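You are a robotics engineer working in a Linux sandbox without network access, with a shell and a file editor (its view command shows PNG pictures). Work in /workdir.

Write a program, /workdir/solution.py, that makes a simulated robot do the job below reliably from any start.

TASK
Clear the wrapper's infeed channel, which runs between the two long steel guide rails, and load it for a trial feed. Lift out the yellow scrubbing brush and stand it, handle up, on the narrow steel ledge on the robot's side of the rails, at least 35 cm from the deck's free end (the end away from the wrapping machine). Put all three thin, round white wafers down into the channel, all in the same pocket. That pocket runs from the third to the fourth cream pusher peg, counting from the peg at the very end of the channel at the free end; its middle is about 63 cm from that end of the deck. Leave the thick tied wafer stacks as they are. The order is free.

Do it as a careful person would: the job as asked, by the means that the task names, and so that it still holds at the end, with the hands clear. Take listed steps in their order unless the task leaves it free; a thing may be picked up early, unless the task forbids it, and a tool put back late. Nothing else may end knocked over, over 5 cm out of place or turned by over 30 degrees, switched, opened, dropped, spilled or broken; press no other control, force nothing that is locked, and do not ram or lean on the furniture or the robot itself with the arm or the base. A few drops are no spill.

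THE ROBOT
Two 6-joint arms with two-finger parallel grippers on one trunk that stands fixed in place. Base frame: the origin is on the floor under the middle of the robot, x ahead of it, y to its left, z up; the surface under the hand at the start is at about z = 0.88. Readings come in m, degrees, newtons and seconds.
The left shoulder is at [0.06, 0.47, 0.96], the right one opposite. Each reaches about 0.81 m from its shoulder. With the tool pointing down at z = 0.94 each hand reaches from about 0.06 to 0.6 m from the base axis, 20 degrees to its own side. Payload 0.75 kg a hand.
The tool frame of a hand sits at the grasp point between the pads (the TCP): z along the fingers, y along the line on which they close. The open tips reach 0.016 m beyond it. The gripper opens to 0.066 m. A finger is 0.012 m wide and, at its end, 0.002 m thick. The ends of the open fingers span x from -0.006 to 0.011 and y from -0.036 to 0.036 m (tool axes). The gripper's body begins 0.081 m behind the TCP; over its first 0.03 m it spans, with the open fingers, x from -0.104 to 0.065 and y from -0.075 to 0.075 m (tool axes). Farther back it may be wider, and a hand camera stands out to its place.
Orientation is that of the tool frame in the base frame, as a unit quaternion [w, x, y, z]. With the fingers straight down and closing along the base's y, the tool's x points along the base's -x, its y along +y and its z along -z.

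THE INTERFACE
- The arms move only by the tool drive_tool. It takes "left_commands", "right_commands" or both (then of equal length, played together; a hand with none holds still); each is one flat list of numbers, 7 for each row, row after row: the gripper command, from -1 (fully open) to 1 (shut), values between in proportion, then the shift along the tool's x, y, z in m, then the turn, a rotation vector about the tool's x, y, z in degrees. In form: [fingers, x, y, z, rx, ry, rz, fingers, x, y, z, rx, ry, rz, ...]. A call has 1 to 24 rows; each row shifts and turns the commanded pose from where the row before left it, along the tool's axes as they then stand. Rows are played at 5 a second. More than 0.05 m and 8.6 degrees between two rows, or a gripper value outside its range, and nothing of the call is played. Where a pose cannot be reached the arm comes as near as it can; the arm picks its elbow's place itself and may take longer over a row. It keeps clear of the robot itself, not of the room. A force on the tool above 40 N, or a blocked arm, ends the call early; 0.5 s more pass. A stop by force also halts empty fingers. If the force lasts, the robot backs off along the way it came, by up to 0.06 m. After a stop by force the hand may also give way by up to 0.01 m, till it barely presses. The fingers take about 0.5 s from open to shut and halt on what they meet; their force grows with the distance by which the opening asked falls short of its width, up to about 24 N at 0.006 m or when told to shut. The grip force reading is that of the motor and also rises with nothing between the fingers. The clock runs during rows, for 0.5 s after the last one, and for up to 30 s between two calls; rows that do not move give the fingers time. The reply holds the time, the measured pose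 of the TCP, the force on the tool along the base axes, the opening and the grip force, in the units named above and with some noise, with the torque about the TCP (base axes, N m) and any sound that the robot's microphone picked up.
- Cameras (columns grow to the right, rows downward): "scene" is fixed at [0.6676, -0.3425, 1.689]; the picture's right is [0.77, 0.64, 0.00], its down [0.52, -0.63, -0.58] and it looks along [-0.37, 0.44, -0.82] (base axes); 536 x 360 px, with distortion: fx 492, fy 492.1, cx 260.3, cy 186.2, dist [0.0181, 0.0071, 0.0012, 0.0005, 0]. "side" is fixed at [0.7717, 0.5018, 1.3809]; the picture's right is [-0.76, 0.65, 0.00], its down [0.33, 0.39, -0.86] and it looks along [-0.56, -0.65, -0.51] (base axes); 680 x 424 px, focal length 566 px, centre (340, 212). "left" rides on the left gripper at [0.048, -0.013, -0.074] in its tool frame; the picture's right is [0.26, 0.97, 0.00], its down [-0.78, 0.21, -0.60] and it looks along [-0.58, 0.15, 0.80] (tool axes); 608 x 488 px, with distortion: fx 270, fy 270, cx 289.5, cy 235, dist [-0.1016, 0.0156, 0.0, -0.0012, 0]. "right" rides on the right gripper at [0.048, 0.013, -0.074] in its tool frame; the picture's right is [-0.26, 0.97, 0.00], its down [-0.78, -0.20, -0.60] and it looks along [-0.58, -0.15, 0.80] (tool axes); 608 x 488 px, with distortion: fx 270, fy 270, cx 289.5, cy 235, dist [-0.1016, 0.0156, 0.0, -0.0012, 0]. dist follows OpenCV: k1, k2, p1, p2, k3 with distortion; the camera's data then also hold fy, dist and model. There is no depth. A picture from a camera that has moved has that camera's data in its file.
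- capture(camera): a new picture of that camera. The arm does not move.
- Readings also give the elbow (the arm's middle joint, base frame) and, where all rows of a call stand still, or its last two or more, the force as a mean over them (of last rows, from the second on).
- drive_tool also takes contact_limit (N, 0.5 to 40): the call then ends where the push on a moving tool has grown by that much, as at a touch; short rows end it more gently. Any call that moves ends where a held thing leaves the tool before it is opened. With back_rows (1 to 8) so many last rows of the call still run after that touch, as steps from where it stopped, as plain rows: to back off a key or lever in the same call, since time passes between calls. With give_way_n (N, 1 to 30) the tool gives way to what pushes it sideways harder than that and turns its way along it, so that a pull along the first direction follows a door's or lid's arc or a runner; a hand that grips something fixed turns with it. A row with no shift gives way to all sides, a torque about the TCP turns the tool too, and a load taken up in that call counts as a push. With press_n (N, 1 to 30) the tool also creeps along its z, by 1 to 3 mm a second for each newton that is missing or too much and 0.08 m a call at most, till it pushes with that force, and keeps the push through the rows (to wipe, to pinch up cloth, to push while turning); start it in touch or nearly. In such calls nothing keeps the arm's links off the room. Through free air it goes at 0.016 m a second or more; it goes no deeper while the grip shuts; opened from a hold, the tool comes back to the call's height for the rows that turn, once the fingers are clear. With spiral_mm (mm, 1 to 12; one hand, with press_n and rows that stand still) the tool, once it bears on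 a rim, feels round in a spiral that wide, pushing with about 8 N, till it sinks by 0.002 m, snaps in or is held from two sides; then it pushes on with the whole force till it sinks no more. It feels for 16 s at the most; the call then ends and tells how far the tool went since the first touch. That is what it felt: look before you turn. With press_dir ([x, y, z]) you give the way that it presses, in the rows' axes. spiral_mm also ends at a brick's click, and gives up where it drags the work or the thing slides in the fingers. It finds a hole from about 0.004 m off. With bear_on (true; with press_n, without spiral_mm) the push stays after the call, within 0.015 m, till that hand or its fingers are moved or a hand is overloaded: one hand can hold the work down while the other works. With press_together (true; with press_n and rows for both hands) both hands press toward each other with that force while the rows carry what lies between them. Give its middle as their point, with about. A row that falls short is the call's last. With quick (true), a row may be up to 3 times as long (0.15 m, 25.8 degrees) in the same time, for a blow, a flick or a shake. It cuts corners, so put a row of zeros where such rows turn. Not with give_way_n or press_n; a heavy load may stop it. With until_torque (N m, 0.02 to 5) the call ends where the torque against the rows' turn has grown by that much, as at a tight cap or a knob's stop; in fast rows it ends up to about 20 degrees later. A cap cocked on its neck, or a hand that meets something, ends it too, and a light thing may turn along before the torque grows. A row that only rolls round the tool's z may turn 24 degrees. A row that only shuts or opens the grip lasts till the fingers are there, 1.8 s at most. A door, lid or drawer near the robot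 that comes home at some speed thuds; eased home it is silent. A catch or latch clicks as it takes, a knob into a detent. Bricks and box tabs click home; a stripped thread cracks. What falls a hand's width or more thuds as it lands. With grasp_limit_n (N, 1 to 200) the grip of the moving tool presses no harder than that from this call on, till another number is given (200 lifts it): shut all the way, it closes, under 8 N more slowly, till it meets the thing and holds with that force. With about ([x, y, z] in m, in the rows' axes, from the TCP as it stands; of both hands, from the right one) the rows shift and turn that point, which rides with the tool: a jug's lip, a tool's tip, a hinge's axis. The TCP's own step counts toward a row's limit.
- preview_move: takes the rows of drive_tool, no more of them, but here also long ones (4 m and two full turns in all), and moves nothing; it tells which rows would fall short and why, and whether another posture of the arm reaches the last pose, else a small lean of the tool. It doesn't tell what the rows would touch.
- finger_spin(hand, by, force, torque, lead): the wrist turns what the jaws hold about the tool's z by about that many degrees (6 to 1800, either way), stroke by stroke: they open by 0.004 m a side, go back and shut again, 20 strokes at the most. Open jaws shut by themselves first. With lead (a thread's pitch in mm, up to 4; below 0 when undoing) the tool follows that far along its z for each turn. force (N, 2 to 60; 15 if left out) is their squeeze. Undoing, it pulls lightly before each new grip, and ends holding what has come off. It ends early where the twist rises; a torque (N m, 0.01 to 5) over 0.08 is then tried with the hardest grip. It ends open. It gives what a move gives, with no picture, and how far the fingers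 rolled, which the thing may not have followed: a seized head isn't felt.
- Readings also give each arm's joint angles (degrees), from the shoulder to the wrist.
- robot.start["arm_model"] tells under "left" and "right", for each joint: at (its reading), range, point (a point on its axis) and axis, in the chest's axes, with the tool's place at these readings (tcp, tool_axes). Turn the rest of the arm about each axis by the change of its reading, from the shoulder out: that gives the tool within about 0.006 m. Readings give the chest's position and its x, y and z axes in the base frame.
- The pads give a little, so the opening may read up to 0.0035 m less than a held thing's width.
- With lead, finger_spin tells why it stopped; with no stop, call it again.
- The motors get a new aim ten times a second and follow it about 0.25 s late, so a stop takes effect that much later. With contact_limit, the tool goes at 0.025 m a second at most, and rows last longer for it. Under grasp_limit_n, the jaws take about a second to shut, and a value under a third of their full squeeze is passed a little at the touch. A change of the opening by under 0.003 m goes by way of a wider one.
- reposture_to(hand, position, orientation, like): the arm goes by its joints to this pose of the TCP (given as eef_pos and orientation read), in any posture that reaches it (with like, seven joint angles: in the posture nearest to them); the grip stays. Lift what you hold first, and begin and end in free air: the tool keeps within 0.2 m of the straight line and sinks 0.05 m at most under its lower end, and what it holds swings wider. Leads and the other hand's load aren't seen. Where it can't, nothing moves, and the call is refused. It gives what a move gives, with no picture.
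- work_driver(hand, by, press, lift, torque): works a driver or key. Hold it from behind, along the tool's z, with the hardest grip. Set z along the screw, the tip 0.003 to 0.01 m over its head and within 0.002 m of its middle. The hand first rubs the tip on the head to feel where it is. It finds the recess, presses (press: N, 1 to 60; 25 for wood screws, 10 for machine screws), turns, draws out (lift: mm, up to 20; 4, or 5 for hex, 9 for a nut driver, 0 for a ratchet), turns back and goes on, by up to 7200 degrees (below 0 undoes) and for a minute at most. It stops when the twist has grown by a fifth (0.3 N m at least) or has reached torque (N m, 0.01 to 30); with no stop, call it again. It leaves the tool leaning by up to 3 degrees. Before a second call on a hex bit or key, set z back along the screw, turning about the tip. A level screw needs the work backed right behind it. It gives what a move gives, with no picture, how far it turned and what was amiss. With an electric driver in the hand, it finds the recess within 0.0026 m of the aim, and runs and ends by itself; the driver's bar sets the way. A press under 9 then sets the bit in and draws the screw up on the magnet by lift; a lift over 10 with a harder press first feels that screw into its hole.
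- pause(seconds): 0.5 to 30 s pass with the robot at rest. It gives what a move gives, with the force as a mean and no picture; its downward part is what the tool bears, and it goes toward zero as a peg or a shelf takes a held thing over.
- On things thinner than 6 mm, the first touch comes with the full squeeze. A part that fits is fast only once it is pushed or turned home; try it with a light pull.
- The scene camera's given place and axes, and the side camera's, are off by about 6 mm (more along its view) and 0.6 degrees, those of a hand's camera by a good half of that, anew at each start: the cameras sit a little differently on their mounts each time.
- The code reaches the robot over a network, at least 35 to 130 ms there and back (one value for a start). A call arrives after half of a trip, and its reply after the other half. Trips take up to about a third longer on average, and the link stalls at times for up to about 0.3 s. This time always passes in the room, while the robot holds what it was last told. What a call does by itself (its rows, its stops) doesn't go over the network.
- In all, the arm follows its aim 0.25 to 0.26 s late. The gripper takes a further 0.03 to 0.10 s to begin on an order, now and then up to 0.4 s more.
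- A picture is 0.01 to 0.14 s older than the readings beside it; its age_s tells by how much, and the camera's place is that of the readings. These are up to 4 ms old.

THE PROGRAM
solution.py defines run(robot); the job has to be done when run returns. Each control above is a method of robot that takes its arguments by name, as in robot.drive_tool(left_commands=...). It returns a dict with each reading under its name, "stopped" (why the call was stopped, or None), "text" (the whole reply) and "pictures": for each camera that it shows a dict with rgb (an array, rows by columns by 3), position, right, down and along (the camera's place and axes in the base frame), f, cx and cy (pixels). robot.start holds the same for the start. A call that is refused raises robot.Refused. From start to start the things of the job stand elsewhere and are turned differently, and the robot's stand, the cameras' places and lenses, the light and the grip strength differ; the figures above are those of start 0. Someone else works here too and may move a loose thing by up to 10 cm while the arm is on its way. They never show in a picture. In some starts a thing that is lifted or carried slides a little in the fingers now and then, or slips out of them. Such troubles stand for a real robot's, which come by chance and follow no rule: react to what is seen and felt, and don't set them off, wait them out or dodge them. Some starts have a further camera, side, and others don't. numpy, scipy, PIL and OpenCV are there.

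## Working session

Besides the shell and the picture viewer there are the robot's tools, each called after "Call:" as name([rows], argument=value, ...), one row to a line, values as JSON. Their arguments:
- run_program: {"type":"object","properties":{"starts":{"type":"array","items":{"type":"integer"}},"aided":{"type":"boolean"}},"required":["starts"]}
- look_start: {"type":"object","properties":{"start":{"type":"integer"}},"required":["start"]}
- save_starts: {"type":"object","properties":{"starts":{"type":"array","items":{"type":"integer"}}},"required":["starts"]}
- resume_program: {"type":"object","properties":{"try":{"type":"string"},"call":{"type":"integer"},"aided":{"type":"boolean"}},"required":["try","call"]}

Start 0 reads:
clock: 0.0
left_eef_pos: [0.2756, 0.0928, 1.1093]
left_orientation: [-0.002, 0.0, 1.0, 0.006]
left_contact_force: [0.0, -1.8, 0.0]
left_moment: [0.01, 0.04, -0.03]
left_grip_width: 0.066
left_grasp_force: 0.1
left_joint angles: [60.3, 17.8, 0.0, 56.4, 0.0, 106.6, 60.2]
left_elbow: [0.1352, 0.3419, 1.2259]
right_eef_pos: [0.3133, -0.1651, 1.1106]
right_orientation: [-0.003, 0.0, 1.0, -0.003]
right_contact_force: [-0.1, 0.0, 1.4]
right_moment: [-0.02, 0.02, 0.03]
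right_grip_width: 0.066
right_grasp_force: 0.1
right_joint angles: [50.3, 8.8, 0.0, 69.1, 0.0, 102.7, 50.2]
right_elbow: [0.1247, -0.3884, 1.2469]
chest position: [0.0001, 0.0001, 0.96]
chest axes: [[1.0, 0.0, 0.0], [0.0, 1.0, 0.0], [0.0, 0.0, 1.0]]
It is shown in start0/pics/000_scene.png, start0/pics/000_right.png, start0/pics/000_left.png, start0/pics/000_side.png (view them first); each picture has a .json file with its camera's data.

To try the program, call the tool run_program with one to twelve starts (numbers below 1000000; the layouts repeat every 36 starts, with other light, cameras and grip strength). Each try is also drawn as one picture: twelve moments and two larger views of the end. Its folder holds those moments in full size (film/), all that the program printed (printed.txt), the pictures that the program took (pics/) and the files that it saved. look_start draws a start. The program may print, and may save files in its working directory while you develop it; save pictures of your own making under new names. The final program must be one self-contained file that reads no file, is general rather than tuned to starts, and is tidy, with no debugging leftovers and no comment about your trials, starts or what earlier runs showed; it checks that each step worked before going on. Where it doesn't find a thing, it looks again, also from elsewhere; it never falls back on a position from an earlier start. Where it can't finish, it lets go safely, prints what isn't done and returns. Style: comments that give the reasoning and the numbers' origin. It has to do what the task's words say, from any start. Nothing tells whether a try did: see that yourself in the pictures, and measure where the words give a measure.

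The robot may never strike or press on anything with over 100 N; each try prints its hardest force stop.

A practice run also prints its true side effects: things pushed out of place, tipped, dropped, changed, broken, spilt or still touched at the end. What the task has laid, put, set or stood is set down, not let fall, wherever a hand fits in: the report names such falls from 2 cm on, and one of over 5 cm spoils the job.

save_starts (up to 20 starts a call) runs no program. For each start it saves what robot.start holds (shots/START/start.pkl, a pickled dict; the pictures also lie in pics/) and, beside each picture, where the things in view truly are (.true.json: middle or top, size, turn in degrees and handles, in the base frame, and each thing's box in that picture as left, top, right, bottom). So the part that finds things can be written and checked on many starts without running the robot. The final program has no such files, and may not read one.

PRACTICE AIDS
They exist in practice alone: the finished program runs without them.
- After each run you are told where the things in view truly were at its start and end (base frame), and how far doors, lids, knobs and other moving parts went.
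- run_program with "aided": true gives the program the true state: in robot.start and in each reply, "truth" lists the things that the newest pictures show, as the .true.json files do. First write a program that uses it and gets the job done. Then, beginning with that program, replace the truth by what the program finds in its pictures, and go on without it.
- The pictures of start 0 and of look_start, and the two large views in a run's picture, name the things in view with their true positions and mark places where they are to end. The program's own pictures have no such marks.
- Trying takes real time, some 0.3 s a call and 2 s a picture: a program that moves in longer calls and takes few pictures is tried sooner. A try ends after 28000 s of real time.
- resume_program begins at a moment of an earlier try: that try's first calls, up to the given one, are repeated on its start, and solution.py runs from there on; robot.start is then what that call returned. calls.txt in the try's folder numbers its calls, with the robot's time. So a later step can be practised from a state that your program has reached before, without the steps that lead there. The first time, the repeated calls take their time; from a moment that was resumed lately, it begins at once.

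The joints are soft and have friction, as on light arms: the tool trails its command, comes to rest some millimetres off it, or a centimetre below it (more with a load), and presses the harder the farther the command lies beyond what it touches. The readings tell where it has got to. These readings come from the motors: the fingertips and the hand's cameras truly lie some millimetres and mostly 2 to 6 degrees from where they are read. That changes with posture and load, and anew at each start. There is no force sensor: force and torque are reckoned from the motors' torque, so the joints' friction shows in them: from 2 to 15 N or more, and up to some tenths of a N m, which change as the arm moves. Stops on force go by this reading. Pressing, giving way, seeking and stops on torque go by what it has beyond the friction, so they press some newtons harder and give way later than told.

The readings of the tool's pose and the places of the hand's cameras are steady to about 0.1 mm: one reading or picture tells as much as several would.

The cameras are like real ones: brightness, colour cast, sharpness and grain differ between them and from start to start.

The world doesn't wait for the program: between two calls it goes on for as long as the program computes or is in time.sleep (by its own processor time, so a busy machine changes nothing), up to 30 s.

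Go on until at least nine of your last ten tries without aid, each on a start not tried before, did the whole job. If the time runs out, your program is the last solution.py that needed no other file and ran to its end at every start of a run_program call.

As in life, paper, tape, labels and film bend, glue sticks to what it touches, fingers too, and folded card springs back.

```bash
cd /workdir; ls -laR . | head -50; cat start0/pics/*.json; nproc; free -g; python3 -c "import cv2, scipy, numpy; print(cv2.__version__, scipy.__version__, numpy.__version__)"; pip list 2>/dev/null
```

```text
.:
total 16
drwxr-xr-x  4 agent agent 4096 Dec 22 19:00 .
drwxr-xr-x 22 root  root  4096 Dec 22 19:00 ..
drwxr-xr-x  2 agent agent 4096 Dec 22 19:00 pics
drwxr-xr-x  3 agent agent 4096 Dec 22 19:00 start0

./pics:
total 8
drwxr-xr-x 2 agent agent 4096 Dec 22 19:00 .
drwxr-xr-x 4 agent agent 4096 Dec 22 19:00 ..

./start0:
total 12
drwxr-xr-x 3 agent agent 4096 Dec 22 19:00 .
drwxr-xr-x 4 agent agent 4096 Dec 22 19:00 ..
drwxr-xr-x 2 agent agent 4096 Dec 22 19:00 pics

./start0/pics:
total 1496
drwxr-xr-x 2 agent agent   4096 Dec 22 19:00 .
drwxr-xr-x 3 agent agent   4096 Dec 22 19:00 ..
-rw-r--r-- 1 agent agent    273 Jan  1  1970 000_left.json
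-rw-r--r-- 1 agent agent 383160 Jan  1  1970 000_left.png
-rw-r--r-- 1 agent agent    274 Jan  1  1970 000_right.json
-rw-r--r-- 1 agent agent 379614 Jan  1  1970 000_right.png
-rw-r--r-- 1 agent agent    273 Jan  1  1970 000_scene.json
-rw-r--r-- 1 agent agent 306482 Jan  1  1970 000_scene.png
-rw-r--r-- 1 agent agent    198 Jan  1  1970 000_side.json
-rw-r--r-- 1 agent agent 430131 Jan  1  1970 000_side.png
{"position": [0.2263, 0.0793, 1.183], "right": [-0.2558, 0.9667, 0.0132], "down": [0.7802, 0.1984, 0.5933], "along": [0.5708, 0.1621, -0.8049], "f": 270.0, "cx": 289.5, "cy": 235.0, "fy": 270.0, "dist": [-0.1016, 0.0156, 0.0, -0.0012, 0], "model": "radial", "age_s": 0.086}{"position": [0.2654, -0.151, 1.1844], "right": [0.2557, 0.9667, -0.009], "down": [0.7801, -0.2008, 0.5925], "along": [0.571, -0.1586, -0.8055], "f": 270.0, "cx": 289.5, "cy": 235.0, "fy": 270.0, "dist": [-0.1016, 0.0156, 0.0, -0.0012, 0], "model": "radial", "age_s": 0.074}{"position": [0.6676, -0.3425, 1.689], "right": [0.7674, 0.6411, 0.0], "down": [0.5231, -0.6262, -0.5781], "along": [-0.3706, 0.4436, -0.816], "f": 492.0, "cx": 260.3, "cy": 186.2, "fy": 492.1, "dist": [0.0181, 0.0071, 0.0012, 0.0005, 0], "model": "radial", "age_s": 0.084}{"position": [0.7717, 0.5018, 1.3809], "right": [-0.7583, 0.6519, 0.0], "down": [0.3347, 0.3893, -0.8582], "along": [-0.5594, -0.6507, -0.5134], "f": 565.5, "cx": 340.0, "cy": 212.0, "age_s": 0.095}2
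               total        used        free      shared  buff/cache   available
Mem:               3           0           3           0           0           3
Swap:              0           0           0
4.12.0 1.16.1 2.3.5
```

View /workdir/start0/pics/000_scene.png

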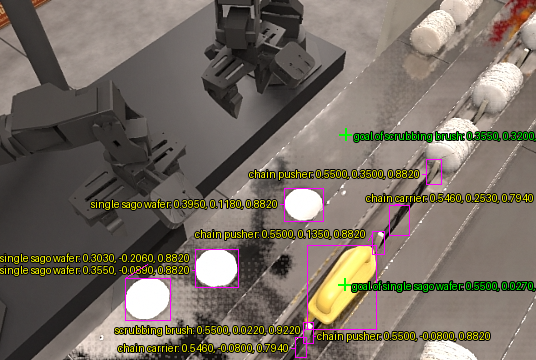

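View /workdir/start0/pics/000_right.png

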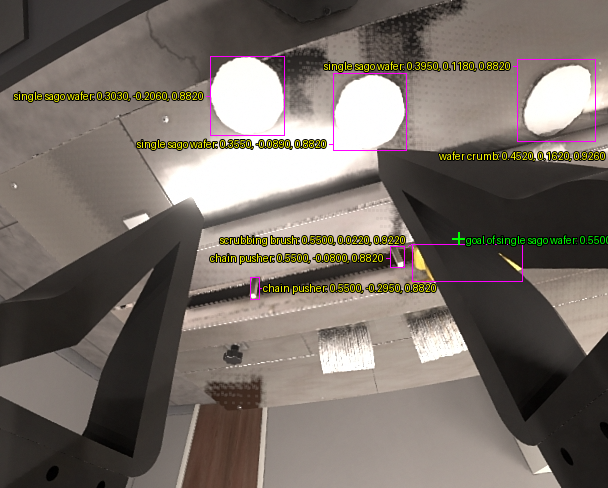

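View /workdir/start0/pics/000_left.png

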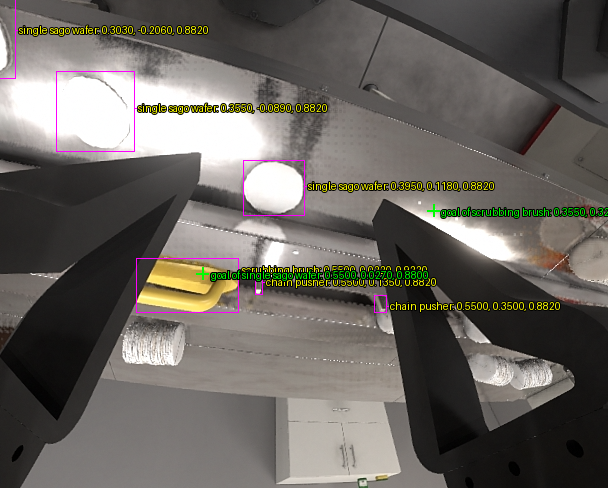

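View /workdir/start0/pics/000_side.png

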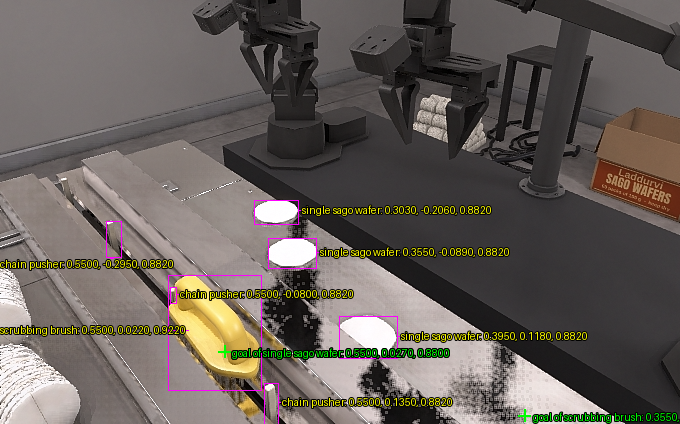

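Call:
save_starts(starts=[0,1,2,3,4,5,6,7,8,9,10,11,12,13,14,15,16,17,18,19])

```text
shots/0: start.pkl, pics/000_scene.true.json, pics/000_right.true.json, pics/000_left.true.json, pics/000_side.true.json
shots/1: start.pkl, pics/000_scene.true.json, pics/000_right.true.json, pics/000_left.true.json, pics/000_side.true.json
shots/2: start.pkl, pics/000_scene.true.json, pics/000_right.true.json, pics/000_left.true.json, pics/000_side.true.json
shots/3: start.pkl, pics/000_scene.true.json, pics/000_right.true.json, pics/000_left.true.json, pics/000_side.true.json
shots/4: start.pkl, pics/000_scene.true.json, pics/000_right.true.json, pics/000_left.true.json, pics/000_side.true.json
shots/5: start.pkl, pics/000_scene.true.json, pics/000_right.true.json, pics/000_left.true.json, pics/000_side.true.json
shots/6: start.pkl, pics/000_scene.true.json, pics/000_right.true.json, pics/000_left.true.json, pics/000_side.true.json
shots/7: start.pkl, pics/000_scene.true.json, pics/000_right.true.json, pics/000_left.true.json, pics/000_side.true.json
shots/8: start.pkl, pics/000_scene.true.json, pics/000_right.true.json, pics/000_left.true.json, pics/000_side.true.json
shots/9: start.pkl, pics/000_scene.true.json, pics/000_right.true.json, pics/000_left.true.json, pics/000_side.true.json
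shots/10: start.pkl, pics/000_scene.true.json, pics/000_right.true.json, pics/000_left.true.json, pics/000_side.true.json
shots/11: start.pkl, pics/000_scene.true.json, pics/000_right.true.json, pics/000_left.true.json, pics/000_side.true.json
shots/12: start.pkl, pics/000_scene.true.json, pics/000_right.true.json, pics/000_left.true.json, pics/000_side.true.json
shots/13: start.pkl, pics/000_scene.true.json, pics/000_right.true.json, pics/000_left.true.json, pics/000_side.true.json
shots/14: start.pkl, pics/000_scene.true.json, pics/000_right.true.json, pics/000_left.true.json, pics/000_side.true.json
shots/15: start.pkl, pics/000_scene.true.json, pics/000_right.true.json, pics/000_left.true.json, pics/000_side.true.json
shots/16: start.pkl, pics/000_scene.true.json, pics/000_right.true.json, pics/000_left.true.json, pics/000_side.true.json
shots/17: start.pkl, pics/000_scene.true.json, pics/000_right.true.json, pics/000_left.true.json, pics/000_side.true.json
shots/18: start.pkl, pics/000_scene.true.json, pics/000_right.true.json, pics/000_left.true.json, pics/000_side.true.json
shots/19: start.pkl, pics/000_scene.true.json, pics/000_right.true.json, pics/000_left.true.json, pics/000_side.true.json
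```

Call:
save_starts(starts=[20,21,22,23,24,25])

```text
shots/20: start.pkl, pics/000_scene.true.json, pics/000_right.true.json, pics/000_left.true.json, pics/000_side.true.json
shots/21: start.pkl, pics/000_scene.true.json, pics/000_right.true.json, pics/000_left.true.json, pics/000_side.true.json
shots/22: start.pkl, pics/000_scene.true.json, pics/000_right.true.json, pics/000_left.true.json, pics/000_side.true.json
shots/23: start.pkl, pics/000_scene.true.json, pics/000_right.true.json, pics/000_left.true.json, pics/000_side.true.json
shots/24: start.pkl, pics/000_scene.true.json, pics/000_right.true.json, pics/000_left.true.json, pics/000_side.true.json
shots/25: start.pkl, pics/000_scene.true.json, pics/000_right.true.json, pics/000_left.true.json, pics/000_side.true.json
```

```bash
cd /workdir; ls shots/0 shots/0/pics; for f in shots/0/pics/*.true.json; do echo $f; cat $f; echo; done; python3 -c "
import pickle
d=pickle.load(open('shots/0/start.pkl','rb'))
for k,v in d.items():
    if k=='pictures':
        for c,p in v.items():
            print(c,{a:(b if a!='rgb' else b.shape) for a,b in p.items()})
    else: print(k,':',v)
"
```

```text
shots/0:
pics
start.pkl

shots/0/pics:
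000_left.json
000_left.png
000_left.true.json
000_right.json
000_right.png
000_right.true.json
000_scene.json
000_scene.png
000_scene.true.json
000_side.json
000_side.png
000_side.true.json
shots/0/pics/000_left.true.json
{"time_s": 0.0, "things": [{"name": "scrubbing brush", "centre": [0.55, 0.022, 0.922], "size": [0.163, 0.063, 0.084], "yaw": 90.0, "tilt": 0, "foot_top_z": [0.88, 0.964], "handles": [[0.55, 0.012, 0.955]], "box": [136, 258, 238, 312]}, {"name": "rear ledge", "top": [0.355, 0.32, 0.88], "size": [1.26, 0.14], "yaw": 90.0}, {"name": "single sago wafer", "centre": [0.395, 0.118, 0.882], "size": [0.074, 0.074, 0.004], "yaw": -166.0, "tilt": 0, "foot_top_z": [0.88, 0.884], "box": [243, 160, 304, 215]}, {"name": "tail feed pocket", "top": [0.55, 0.027, 0.88], "size": [0.196, 0.078], "yaw": 90.0}, {"name": "single sago wafer", "centre": [0.355, -0.089, 0.882], "size": [0.074, 0.074, 0.004], "yaw": 59.0, "tilt": 0, "foot_top_z": [0.88, 0.884], "box": [56, 71, 134, 151]}, {"name": "single sago wafer", "centre": [0.303, -0.206, 0.882], "size": [0.074, 0.074, 0.004], "yaw": -84.0, "tilt": 0, "foot_top_z": [0.88, 0.884], "box": [-39, -15, 15, 78]}, {"name": "wafer crumb", "centre": [0.452, 0.162, 0.926], "size": [0.008, 0.005, 0.002], "yaw": 95.0, "tilt": 0, "foot_top_z": [0.925, 0.927]}, {"name": "chain pusher", "centre": [0.55, -0.08, 0.882], "moves": "slides", "axis": [0.0, 0.0, 1.0], "now": -0.0, "shut_open": [-0.104, 0.004]}, {"name": "chain pusher", "centre": [0.55, -0.295, 0.882], "moves": "slides", "axis": [0.0, 0.0, 1.0], "now": -0.0, "shut_open": [-0.104, 0.004]}, {"name": "chain pusher", "centre": [0.55, 0.135, 0.882], "moves": "slides", "axis": [0.0, 0.0, 1.0], "now": -0.0, "shut_open": [-0.104, 0.004], "box": [255, 276, 262, 294]}, {"name": "chain carrier",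 "centre": [0.546, -0.08, 0.794], "moves": "slides", "axis": [0.0, 1.0, 0.0], "now": 0.0, "shut_open": [-0.46, 1.653]}, {"name": "chain pusher", "centre": [0.55, 0.35, 0.882], "moves": "slides", "axis": [0.0, 0.0, 1.0], "now": -0.0, "shut_open": [-0.104, 0.004], "box": [374, 295, 386, 312]}, {"name": "chain carrier", "centre": [0.546, 0.253, 0.794], "moves": "slides", "axis": [0.0, 1.0, 0.0], "now": 0.0, "shut_open": [-0.793, 1.32]}]}
shots/0/pics/000_right.true.json
{"time_s": 0.0, "things": [{"name": "scrubbing brush", "centre": [0.55, 0.022, 0.922], "size": [0.163, 0.063, 0.084], "yaw": 90.0, "tilt": 0, "foot_top_z": [0.88, 0.964], "handles": [[0.55, 0.012, 0.955]], "box": [412, 244, 522, 281]}, {"name": "rear ledge", "top": [0.355, 0.32, 0.88], "size": [1.26, 0.14], "yaw": 90.0}, {"name": "single sago wafer", "centre": [0.395, 0.118, 0.882], "size": [0.074, 0.074, 0.004], "yaw": -166.0, "tilt": 0, "foot_top_z": [0.88, 0.884], "box": [517, 59, 595, 141]}, {"name": "tail feed pocket", "top": [0.55, 0.027, 0.88], "size": [0.196, 0.078], "yaw": 90.0}, {"name": "single sago wafer", "centre": [0.355, -0.089, 0.882], "size": [0.074, 0.074, 0.004], "yaw": 59.0, "tilt": 0, "foot_top_z": [0.88, 0.884], "box": [333, 73, 406, 150]}, {"name": "single sago wafer", "centre": [0.303, -0.206, 0.882], "size": [0.074, 0.074, 0.004], "yaw": -84.0, "tilt": 0, "foot_top_z": [0.88, 0.884], "box": [210, 56, 284, 135]}, {"name": "wafer crumb", "centre": [0.452, 0.162, 0.926], "size": [0.008, 0.005, 0.002], "yaw": 95.0, "tilt": 0, "foot_top_z": [0.925, 0.927], "box": [609, 152, 617, 158]}, {"name": "chain pusher", "centre": [0.55, -0.08, 0.882], "moves": "slides", "axis": [0.0, 0.0, 1.0], "now": -0.0, "shut_open": [-0.104, 0.004], "box": [390, 246, 404, 267]}, {"name": "chain pusher", "centre":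 [0.55, -0.295, 0.882], "moves": "slides", "axis": [0.0, 0.0, 1.0], "now": -0.0, "shut_open": [-0.104, 0.004], "box": [250, 277, 259, 299]}, {"name": "chain pusher", "centre": [0.55, 0.135, 0.882], "moves": "slides", "axis": [0.0, 0.0, 1.0], "now": -0.0, "shut_open": [-0.104, 0.004]}, {"name": "chain carrier", "centre": [0.546, -0.08, 0.794], "moves": "slides", "axis": [0.0, 1.0, 0.0], "now": 0.0, "shut_open": [-0.46, 1.653]}, {"name": "chain pusher", "centre": [0.55, 0.35, 0.882], "moves": "slides", "axis": [0.0, 0.0, 1.0], "now": -0.0, "shut_open": [-0.104, 0.004]}, {"name": "chain carrier", "centre": [0.546, 0.253, 0.794], "moves": "slides", "axis": [0.0, 1.0, 0.0], "now": 0.0, "shut_open": [-0.793, 1.32]}]}
shots/0/pics/000_scene.true.json
{"time_s": 0.0, "things": [{"name": "scrubbing brush", "centre": [0.55, 0.022, 0.922], "size": [0.163, 0.063, 0.084], "yaw": 90.0, "tilt": 0, "foot_top_z": [0.88, 0.964], "handles": [[0.55, 0.012, 0.955]], "box": [307, 245, 376, 329]}, {"name": "rear ledge", "top": [0.355, 0.32, 0.88], "size": [1.26, 0.14], "yaw": 90.0}, {"name": "single sago wafer", "centre": [0.395, 0.118, 0.882], "size": [0.074, 0.074, 0.004], "yaw": -166.0, "tilt": 0, "foot_top_z": [0.88, 0.884], "box": [284, 188, 323, 221]}, {"name": "tail feed pocket", "top": [0.55, 0.027, 0.88], "size": [0.196, 0.078], "yaw": 90.0}, {"name": "single sago wafer", "centre": [0.355, -0.089, 0.882], "size": [0.074, 0.074, 0.004], "yaw": 59.0, "tilt": 0, "foot_top_z": [0.88, 0.884], "box": [195, 249, 238, 287]}, {"name": "single sago wafer", "centre": [0.303, -0.206, 0.882], "size": [0.074, 0.074, 0.004], "yaw": -84.0, "tilt": 0, "foot_top_z": [0.88, 0.884], "box": [125, 278, 170, 320]}, {"name": "wafer crumb", "centre": [0.452, 0.162, 0.926], "size": [0.008, 0.005, 0.002], "yaw":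 95.0, "tilt": 0, "foot_top_z": [0.925, 0.927]}, {"name": "chain pusher", "centre": [0.55, -0.08, 0.882], "moves": "slides", "axis": [0.0, 0.0, 1.0], "now": -0.0, "shut_open": [-0.104, 0.004], "box": [303, 322, 313, 343]}, {"name": "chain pusher", "centre": [0.55, -0.295, 0.882], "moves": "slides", "axis": [0.0, 0.0, 1.0], "now": -0.0, "shut_open": [-0.104, 0.004]}, {"name": "chain pusher", "centre": [0.55, 0.135, 0.882], "moves": "slides", "axis": [0.0, 0.0, 1.0], "now": -0.0, "shut_open": [-0.104, 0.004], "box": [372, 231, 384, 254]}, {"name": "chain carrier", "centre": [0.546, -0.08, 0.794], "moves": "slides", "axis": [0.0, 1.0, 0.0], "now": 0.0, "shut_open": [-0.46, 1.653], "box": [295, 337, 306, 357]}, {"name": "chain pusher", "centre": [0.55, 0.35, 0.882], "moves": "slides", "axis": [0.0, 0.0, 1.0], "now": -0.0, "shut_open": [-0.104, 0.004], "box": [426, 159, 441, 184]}, {"name": "chain carrier", "centre": [0.546, 0.253, 0.794], "moves": "slides", "axis": [0.0, 1.0, 0.0], "now": 0.0, "shut_open": [-0.793, 1.32], "box": [389, 205, 409, 235]}]}
shots/0/pics/000_side.true.json
{"time_s": 0.0, "things": [{"name": "scrubbing brush", "centre": [0.55, 0.022, 0.922], "size": [0.163, 0.063, 0.084], "yaw": 90.0, "tilt": 0, "foot_top_z": [0.88, 0.964], "handles": [[0.55, 0.012, 0.955]], "box": [168, 275, 261, 390]}, {"name": "rear ledge", "top": [0.355, 0.32, 0.88], "size": [1.26, 0.14], "yaw": 90.0}, {"name": "single sago wafer", "centre": [0.395, 0.118, 0.882], "size": [0.074, 0.074, 0.004], "yaw": -166.0, "tilt": 0, "foot_top_z": [0.88, 0.884], "box": [339, 316, 397, 358]}, {"name": "tail feed pocket", "top": [0.55, 0.027, 0.88], "size": [0.196, 0.078], "yaw": 90.0}, {"name": "single sago wafer", "centre": [0.355, -0.089, 0.882], "size": [0.074, 0.074, 0.004], "yaw": 59.0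, "tilt": 0, "foot_top_z": [0.88, 0.884], "box": [268, 238, 316, 268]}, {"name": "single sago wafer", "centre": [0.303, -0.206, 0.882], "size": [0.074, 0.074, 0.004], "yaw": -84.0, "tilt": 0, "foot_top_z": [0.88, 0.884], "box": [254, 200, 298, 224]}, {"name": "wafer crumb", "centre": [0.452, 0.162, 0.926], "size": [0.008, 0.005, 0.002], "yaw": 95.0, "tilt": 0, "foot_top_z": [0.925, 0.927]}, {"name": "chain pusher", "centre": [0.55, -0.08, 0.882], "moves": "slides", "axis": [0.0, 0.0, 1.0], "now": -0.0, "shut_open": [-0.104, 0.004], "box": [170, 287, 176, 303]}, {"name": "chain pusher", "centre": [0.55, -0.295, 0.882], "moves": "slides", "axis": [0.0, 0.0, 1.0], "now": -0.0, "shut_open": [-0.104, 0.004], "box": [106, 221, 121, 257]}, {"name": "chain pusher", "centre": [0.55, 0.135, 0.882], "moves": "slides", "axis": [0.0, 0.0, 1.0], "now": -0.0, "shut_open": [-0.104, 0.004], "box": [264, 383, 278, 424]}, {"name": "chain carrier", "centre": [0.546, -0.08, 0.794], "moves": "slides", "axis": [0.0, 1.0, 0.0], "now": 0.0, "shut_open": [-0.46, 1.653]}, {"name": "chain pusher", "centre": [0.55, 0.35, 0.882], "moves": "slides", "axis": [0.0, 0.0, 1.0], "now": -0.0, "shut_open": [-0.104, 0.004]}, {"name": "chain carrier", "centre": [0.546, 0.253, 0.794], "moves": "slides", "axis": [0.0, 1.0, 0.0], "now": 0.0, "shut_open": [-0.793, 1.32]}]}
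stopped : None
text : clock: 0.0
left_eef_pos: [0.2756, 0.0928, 1.1093]
left_orientation: [-0.002, 0.0, 1.0, 0.006]
left_contact_force: [0.0, -1.8, 0.0]
left_moment: [0.01, 0.04, -0.03]
left_grip_width: 0.066
left_grasp_force: 0.1
left_joint angles: [60.3, 17.8, 0.0, 56.4, 0.0, 106.6, 60.2]
left_elbow: [0.1352, 0.3419, 1.2259]
right_eef_pos: [0.3133, -0.1651, 1.1106]
right_orientation: [-0.003, 0.0, 1.0, -0.003]
right_contact_force: [-0.1, 0.0, 1.4]
right_moment: [-0.02, 0.02, 0.03]
right_grip_width: 0.066
right_grasp_force: 0.1
right_joint angles: [50.3, 8.8, 0.0, 69.1, 0.0, 102.7, 50.2]
right_elbow: [0.1247, -0.3884, 1.2469]
chest position: [0.0001, 0.0001, 0.96]
chest axes: [[1.0, 0.0, 0.0], [0.0, 1.0, 0.0], [0.0, 0.0, 1.0]]
clock : 0.0
left_eef_pos : [0.2756, 0.0928, 1.1093]
left_orientation : [-0.002, 0.0, 1.0, 0.006]
left_contact_force : [0.0, -1.8, 0.0]
left_moment : [0.01, 0.04, -0.03]
left_grip_width : 0.066
left_grasp_force : 0.1
left_joint angles : [60.3, 17.8, 0.0, 56.4, 0.0, 106.6, 60.2]
left_elbow : [0.1352, 0.3419, 1.2259]
right_eef_pos : [0.3133, -0.1651, 1.1106]
right_orientation : [-0.003, 0.0, 1.0, -0.003]
right_contact_force : [-0.1, 0.0, 1.4]
right_moment : [-0.02, 0.02, 0.03]
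right_grip_width : 0.066
right_grasp_force : 0.1
right_joint angles : [50.3, 8.8, 0.0, 69.1, 0.0, 102.7, 50.2]
right_elbow : [0.1247, -0.3884, 1.2469]
chest position : [0.0001, 0.0001, 0.96]
chest axes : [[1.0, 0.0, 0.0], [0.0, 1.0, 0.0], [0.0, 0.0, 1.0]]
scene {'position': array([ 0.6676, -0.3425,  1.689 ]), 'right': array([0.7674, 0.6411, 0.    ]), 'down': array([ 0.5231, -0.6262, -0.5781]), 'along': array([-0.3706,  0.4436, -0.816 ]), 'f': 492.0, 'cx': 260.3, 'cy': 186.2, 'fy': 492.1, 'dist': array([0.0181, 0.0071, 0.0012, 0.0005, 0.    ]), 'model': 'radial', 'age_s': 0.084, 'rgb': (360, 536, 3)}
right {'position': array([ 0.2654, -0.151 ,  1.1844]), 'right': array([ 0.2557,  0.9667, -0.009 ]), 'down': array([ 0.7801, -0.2008,  0.5925]), 'along': array([ 0.571 , -0.1586, -0.8055]), 'f': 270.0, 'cx': 289.5, 'cy': 235.0, 'fy': 270.0, 'dist': array([-0.1016,  0.0156,  0.    , -0.0012,  0.    ]), 'model': 'radial', 'age_s': 0.074, 'rgb': (488, 608, 3)}
left {'position': array([0.2263, 0.0793, 1.183 ]), 'right': array([-0.2558,  0.9667,  0.0132]), 'down': array([0.7802, 0.1984, 0.5933]), 'along': array([ 0.5708,  0.1621, -0.8049]), 'f': 270.0, 'cx': 289.5, 'cy': 235.0, 'fy': 270.0, 'dist': array([-0.1016,  0.0156,  0.    , -0.0012,  0.    ]), 'model': 'radial', 'age_s': 0.086, 'rgb': (488, 608, 3)}
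side {'position': array([0.7717, 0.5018, 1.3809]), 'right': array([-0.7583,  0.6519,  0.    ]), 'down': array([ 0.3347,  0.3893, -0.8582]), 'along': array([-0.5594, -0.6507, -0.5134]), 'f': 565.5, 'cx': 340.0, 'cy': 212.0, 'age_s': 0.095, 'rgb': (424, 680, 3)}
arm_model : {'left': {'at': [60.27, 17.78, 0.0, 56.43, 0.0, 106.57, 60.24], 'range': [[-175.0, 175.0], [-104.0, 70.0], [0.0, 0.0], [2.0, 178.0], [-175.0, 175.0], [-105.0, 126.0], [-175.0, 175.0]], 'point': [[0.06, 0.47, -0.048], [0.06, 0.47, 0.0], [0.06, 0.47, 0.0], [0.1335, 0.3412, 0.2675], [0.229, 0.1741, 0.3219], [0.2767, 0.0905, 0.3492], [0.276, 0.0918, 0.2444]], 'axis': [[0.0, 0.0, -1.0], [0.8684, 0.4959, 0.0], [0.0, 0.0, 0.0], [0.8684, 0.4959, 0.0], [-0.4772, 0.8356, -0.2722], [0.8684, 0.4959, 0.0], [0.0067, -0.0118, 0.9999]], 'slides': [False, False, False, False, False, False, False], 'tcp': [0.2754, 0.0929, 0.1494], 'tool_axes': [[-1.0, -0.0002, 0.0059], [-0.0001, 0.9999, 0.0118], [-0.0059, 0.0118, -0.9999]]}, 'right': {'at': [50.27, 8.8, 0.0, 69.09, 0.02, 102.69, 50.2], 'range': [[-175.0, 175.0], [-104.0, 70.0], [0.0, 0.0], [2.0, 178.0], [-175.0, 175.0], [-105.0, 126.0], [-175.0, 175.0]], 'point': [[0.06, -0.47, -0.0481], [0.06, -0.47, 0.0], [0.06, -0.47, 0.0], [0.1269, -0.3894, 0.2874], [0.2519, -0.239, 0.3293], [0.3144, -0.1638, 0.3503], [0.3137, -0.1646, 0.2455]], 'axis': [[0.0, 0.0, 1.0], [-0.7691, 0.6391, 0.0], [0.0, 0.0, 0.0], [-0.7691, 0.6391, 0.0], [0.6249, 0.752, 0.2097], [-0.7692, 0.6391, 0.0004], [-0.0067, -0.0075, -0.9999]], 'slides': [False, False, False, False, False, False, False], 'tcp': [0.3131, -0.1653, 0.1505], 'tool_axes': [[-1.0, -0.0005, 0.0059], [-0.0006, 1.0, -0.0075], [-0.0059, -0.0075, -1.0]]}}
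```

Call:
save_starts(starts=[26,27,28,29,30,31,32,33,34,35])

```text
shots/26: start.pkl, pics/000_scene.true.json, pics/000_right.true.json, pics/000_left.true.json, pics/000_side.true.json
shots/27: start.pkl, pics/000_scene.true.json, pics/000_right.true.json, pics/000_left.true.json, pics/000_side.true.json
shots/28: start.pkl, pics/000_scene.true.json, pics/000_right.true.json, pics/000_left.true.json, pics/000_side.true.json
shots/29: start.pkl, pics/000_scene.true.json, pics/000_right.true.json, pics/000_left.true.json, pics/000_side.true.json
shots/30: start.pkl, pics/000_scene.true.json, pics/000_right.true.json, pics/000_left.true.json, pics/000_side.true.json
shots/31: start.pkl, pics/000_scene.true.json, pics/000_right.true.json, pics/000_left.true.json, pics/000_side.true.json
shots/32: start.pkl, pics/000_scene.true.json, pics/000_right.true.json, pics/000_left.true.json, pics/000_side.true.json
shots/33: start.pkl, pics/000_scene.true.json, pics/000_right.true.json, pics/000_left.true.json, pics/000_side.true.json
shots/34: start.pkl, pics/000_scene.true.json, pics/000_right.true.json, pics/000_left.true.json, pics/000_side.true.json
shots/35: start.pkl, pics/000_scene.true.json, pics/000_right.true.json, pics/000_left.true.json, pics/000_side.true.json
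```

```bash
cd /workdir; mkdir -p dev; cat > dev/summ.py <<'E'
import json,glob,pickle,sys
for s in range(36):
    try: d=pickle.load(open(f'shots/{s}/start.pkl','rb'))
    except: continue
    T={}
    for f in glob.glob(f'shots/{s}/pics/*.true.json'):
        for t in json.load(open(f))['things']:
            c=t.get('centre',t.get('top'))
            T[(t['name'],tuple(c))]=t
    print('==',s,list(d['pictures']), d['left_eef_pos'],d['right_eef_pos'])
    for n in ['scrubbing brush','single sago wafer','rear ledge','tail feed pocket','chain pusher']:
        print('   ',n[:8],[ (list(k[1]),t.get('yaw')) if n!='single sago wafer' and n!='chain pusher' else list(k[1][:2]) for k,t in sorted(T.items()) if k[0]==n], set(tuple(t.get('size',())) for k,t in T.items() if k[0]==n) if n in('scrubbing brush','single sago wafer') else '')
    o=set(k[0] for k in T)-set(['scrubbing brush','single sago wafer','rear ledge','tail feed pocket','chain pusher','chain carrier','wafer crumb'])
    if o: print(o)
E
python3 dev/summ.py | head -120
```

```text
== 0 ['scene', 'right', 'left', 'side'] [0.2756, 0.0928, 1.1093] [0.3133, -0.1651, 1.1106]
    scrubbin [([0.55, 0.022, 0.922], 90.0)] {(0.163, 0.063, 0.084)}
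    single s [[0.303, -0.206], [0.355, -0.089], [0.395, 0.118]] {(0.074, 0.074, 0.004)}
    rear led [([0.355, 0.32, 0.88], 90.0)] 
    tail fee [([0.55, 0.027, 0.88], 90.0)] 
    chain pu [[0.55, -0.295], [0.55, -0.08], [0.55, 0.135], [0.55, 0.35]] 
== 1 ['scene', 'right', 'left', 'side'] [0.2366, 0.6727, 1.1287] [0.273, -0.0977, 1.1103]
    scrubbin [([0.6, 0.072, 0.922], 90.0)] {(0.163, 0.063, 0.084)}
    single s [[0.364, -0.153], [0.397, 0.223], [0.407, 0.009]] {(0.074, 0.074, 0.004)}
    rear led [([0.405, 0.37, 0.88], 90.0)] 
    tail fee [] 
    chain pu [[0.6, -0.245], [0.6, -0.03], [0.6, 0.615]] 
{'long tied wafer stack', 'medium tied wafer stack'}
== 2 ['scene', 'right', 'left', 'side'] [0.3965, 0.4692, 1.1065] [0.3372, -0.2477, 1.1109]
    scrubbin [([0.55, -0.028, 0.922], 90.0)] {(0.163, 0.063, 0.084)}
    single s [[0.31, -0.243], [0.381, -0.362], [0.392, -0.125]] {(0.074, 0.074, 0.004)}
    rear led [([0.355, 0.27, 0.88], 90.0)] 
    tail fee [([0.55, -0.023, 0.88], 90.0)] 
    chain pu [[0.55, -0.345], [0.55, -0.13], [0.55, 0.3], [0.55, 0.515]] 
{'long tied wafer stack', 'sliding guide rail', 'medium tied wafer stack', 'fanned tied wafer stack'}
== 3 ['scene', 'right', 'left', 'side'] [0.3259, 0.2626, 1.1115] [0.2845, -0.058, 1.1087]
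    scrubbin [([0.65, 0.222, 0.922], 90.0)] {(0.163, 0.063, 0.084)}
    single s [[0.48, 0.152], [0.497, -0.088], [0.498, 0.045]] {(0.074, 0.074, 0.004)}
    rear led [([0.455, 0.52, 0.88], 90.0)] 
    tail fee [([0.65, 0.227, 0.88], 90.0)] 
    chain pu [[0.65, -0.095], [0.65, 0.12], [0.65, 0.335]] 
== 4 ['scene', 'right', 'left', 'side'] [0.2674, 0.1141, 1.11] [0.2711, -0.1029, 1.1099]
    scrubbin [([0.6, 0.072, 0.922], 90.0)] {(0.163, 0.063, 0.084)}
    single s [[0.369, -0.153], [0.373, -0.051], [0.408, 0.15]] {(0.074, 0.074, 0.004)}
    rear led [([0.405, 0.37, 0.88], 90.0)] 
    tail fee [([0.6, 0.077, 0.88], 90.0)] 
    chain pu [[0.6, -0.245], [0.6, -0.03], [0.6, 0.185]] 
== 5 ['scene', 'right', 'left', 'side'] [0.2826, 0.0655, 1.1096] [0.2878, -0.2059, 1.111]
    scrubbin [([0.653, -0.167, 0.922], 88.0)] {(0.163, 0.063, 0.084)}
    single s [[0.472, -0.088], [0.483, 0.068], [0.485, -0.219]] {(0.074, 0.074, 0.004)}
    rear led [([0.455, 0.12, 0.88], 90.0)] 
    tail fee [] 
    chain pu [[0.65, -0.28], [0.65, -0.065], [0.65, 0.15]] 
{'fanned tied wafer stack'}
== 6 ['scene', 'right', 'left', 'side'] [0.2793, 0.0795, 1.1091] [0.305, -0.1793, 1.1108]
    scrubbin [([0.55, -0.078, 0.922], 90.0)] {(0.163, 0.063, 0.084)}
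    single s [[0.322, 0.118], [0.348, 0.237], [0.365, -0.223]] {(0.074, 0.074, 0.004)}
    rear led [([0.355, 0.22, 0.88], 90.0)] 
    tail fee [([0.55, -0.073, 0.88], 90.0)] 
    chain pu [[0.55, -0.395], [0.55, -0.18], [0.55, 0.035], [0.55, 0.25]] 
{'sliding guide rail', 'fanned tied wafer stack'}
== 7 ['scene', 'right', 'left', 'side'] [0.2898, 0.204, 1.1108] [0.3008, -0.4702, 1.1579]
    scrubbin [([0.65, 0.222, 0.922], 90.0)] {(0.163, 0.063, 0.084)}
    single s [[0.41, 0.189], [0.416, -0.063], [0.467, 0.036]] {(0.074, 0.074, 0.004)}
    rear led [([0.455, 0.52, 0.88], 90.0)] 
    tail fee [([0.65, 0.227, 0.88], 90.0)] 
    chain pu [[0.65, 0.12]] 
== 8 ['scene', 'right', 'left', 'side'] [0.2842, 0.06, 1.1094] [0.2906, -0.2027, 1.1106]
    scrubbin [([0.55, -0.078, 0.922], 90.0)] {(0.163, 0.063, 0.084)}
    single s [[0.34, 0.154], [0.375, -0.175], [0.375, -0.045]] {(0.074, 0.074, 0.004)}
    rear led [([0.355, 0.22, 0.88], 90.0)] 
    tail fee [([0.55, -0.073, 0.88], 90.0)] 
    chain pu [[0.55, -0.395], [0.55, -0.18], [0.55, 0.035], [0.55, 0.25]] 
{'fanned tied wafer stack'}
== 9 ['scene', 'right', 'left', 'side'] [0.2672, 0.7683, 1.1033] [0.2866, -0.0454, 1.1088]
    scrubbin [([0.65, 0.222, 0.922], 90.0)] {(0.163, 0.063, 0.084)}
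    single s [[0.425, 0.142], [0.471, -0.003], [0.485, -0.113]] {(0.074, 0.074, 0.004)}
    rear led [([0.455, 0.52, 0.88], 90.0)] 
    tail fee [] 
    chain pu [[0.65, -0.095], [0.65, 0.765]] 
{'long tied wafer stack', 'medium tied wafer stack'}
== 10 ['scene', 'right', 'left', 'side'] [0.2839, 0.2124, 1.1378] [0.2885, -0.0348, 1.1092]
    scrubbin [([0.65, 0.222, 0.922], 90.0)] {(0.163, 0.063, 0.084)}
    single s [[0.482, 0.109], [0.484, -0.006], [0.493, -0.117]] {(0.074, 0.074, 0.004)}
    rear led [([0.455, 0.52, 0.88], 90.0)] 
    tail fee [([0.65, 0.227, 0.88], 90.0)] 
    chain pu [[0.65, -0.095]] 
== 11 ['scene', 'right', 'left', 'side'] [0.2749, 0.093, 1.1096] [0.3069, -0.7402, 1.0968]
    scrubbin [([0.55, -0.078, 0.922], 90.0)] {(0.163, 0.063, 0.084)}
    single s [[0.314, -0.184], [0.339, 0.035], [0.4, 0.178]] {(0.074, 0.074, 0.004)}
    rear led [([0.355, 0.22, 0.88], 90.0)] 
    tail fee [([0.55, -0.073, 0.88], 90.0)] 
    chain pu [[0.55, -0.609], [0.55, 0.035], [0.55, 0.25]] 
{'fanned tied wafer stack'}
== 12 ['scene', 'right', 'left', 'side'] [0.2874, 0.0416, 1.1088] [0.3017, -0.1858, 1.1111]
    scrubbin [([0.6, -0.128, 0.922], 90.0)] {(0.163, 0.063, 0.084)}
    single s [[0.373, 0.061], [0.379, -0.089], [0.391, -0.219]] {(0.074, 0.074, 0.004)}
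    rear led [([0.405, 0.17, 0.88], 90.0)] 
    tail fee [] 
    chain pu [[0.6, -0.23], [0.6, -0.015], [0.6, 0.2]] 
{'fanned tied wafer stack'}
== 13 ['scene', 'right', 'left', 'side'] [0.3969, 0.4698, 1.1068] [0.3752, -0.343, 1.1111]
    scrubbin [([0.6, -0.228, 0.922], 90.0)] {(0.163, 0.063, 0.084)}
    single s [[0.363, -0.257], [0.404, -0.154], [0.409, 0.067]] {(0.074, 0.074, 0.004)}
    rear led [([0.405, 0.07, 0.88], 90.0)] 
    tail fee [([0.6, -0.223, 0.88], 90.0)] 
    chain pu [[0.6, -0.546], [0.6, -0.33], [0.6, -0.115], [0.6, 0.315], [0.6, 0.53]] 
{'long tied wafer stack', 'medium tied wafer stack', 'short tied wafer stack', 'fanned tied wafer stack'}
== 14 ['scene', 'right', 'left', 'side'] [0.2866, 0.2083, 1.1344] [0.279, -0.0813, 1.1096]
    scrubbin [([0.55, 0.022, 0.922], 90.0)] {(0.163, 0.063, 0.084)}
    single s [[0.32, 0.191], [0.379, 0.306], [0.395, -0.05]] {(0.074, 0.074, 0.004)}
    rear led [([0.355, 0.32, 0.88], 90.0)] 
    tail fee [] 
    chain pu [[0.55, -0.295], [0.55, -0.08], [0.55, 0.135], [0.55, 0.35]] 
{'sliding guide rail', 'fanned tied wafer stack'}
== 15 ['scene', 'right', 'left', 'side'] [0.3058, 0.7409, 1.0958] [0.2681, -0.1107, 1.1106]
    scrubbin [([0.55, 0.122, 0.922], 90.0)] {(0.163, 0.063, 0.084)}
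    single s [[0.338, 0.096], [0.371, -0.211], [0.39, -0.028]] {(0.074, 0.074, 0.004)}
    rear led [([0.355, 0.42, 0.88], 90.0)] 
    tail fee [] 
    chain pu [[0.55, -0.195], [0.55, 0.02], [0.55, 0.665], [0.55, 0.88]] 
{'long tied wafer stack', 'medium tied wafer stack', 'short tied wafer stack', 'fanned tied wafer stack'}
== 16 ['scene', 'right', 'left', 'side'] [0.2787, 0.082, 1.1099] [0.302, -0.7449, 1.0958]
    scrubbin [([0.55, -0.078, 0.922], 90.0)] {(0.163, 0.063, 0.084)}
    single s [[0.313, 0.142], [0.354, 0.029], [0.374, -0.188]] {(0.074, 0.074, 0.004)}
    rear led [([0.355, 0.22, 0.88], 90.0)] 
    tail fee [] 
    chain pu [[0.55, -0.608], [0.55, -0.18], [0.55, 0.035], [0.55, 0.25]] 
{'fanned tied wafer stack'}
== 17 ['scene', 'right', 'left', 'side'] [0.3787, 0.3295, 1.1113] [0.285, -0.0546, 1.1089]
    scrubbin [([0.55, 0.222, 0.922], 90.0)] {(0.163, 0.063, 0.084)}
    single s [[0.325, 0.017], [0.329, 0.145], [0.386, -0.109]] {(0.074, 0.074, 0.004)}
    rear led [([0.355, 0.52, 0.88], 90.0)] 
    tail fee [([0.55, 0.227, 0.88], 90.0)] 
    chain pu [[0.55, -0.308], [0.55, -0.095], [0.55, 0.12], [0.55, 0.239], [0.55, 0.335], [0.55, 0.55]] 
```

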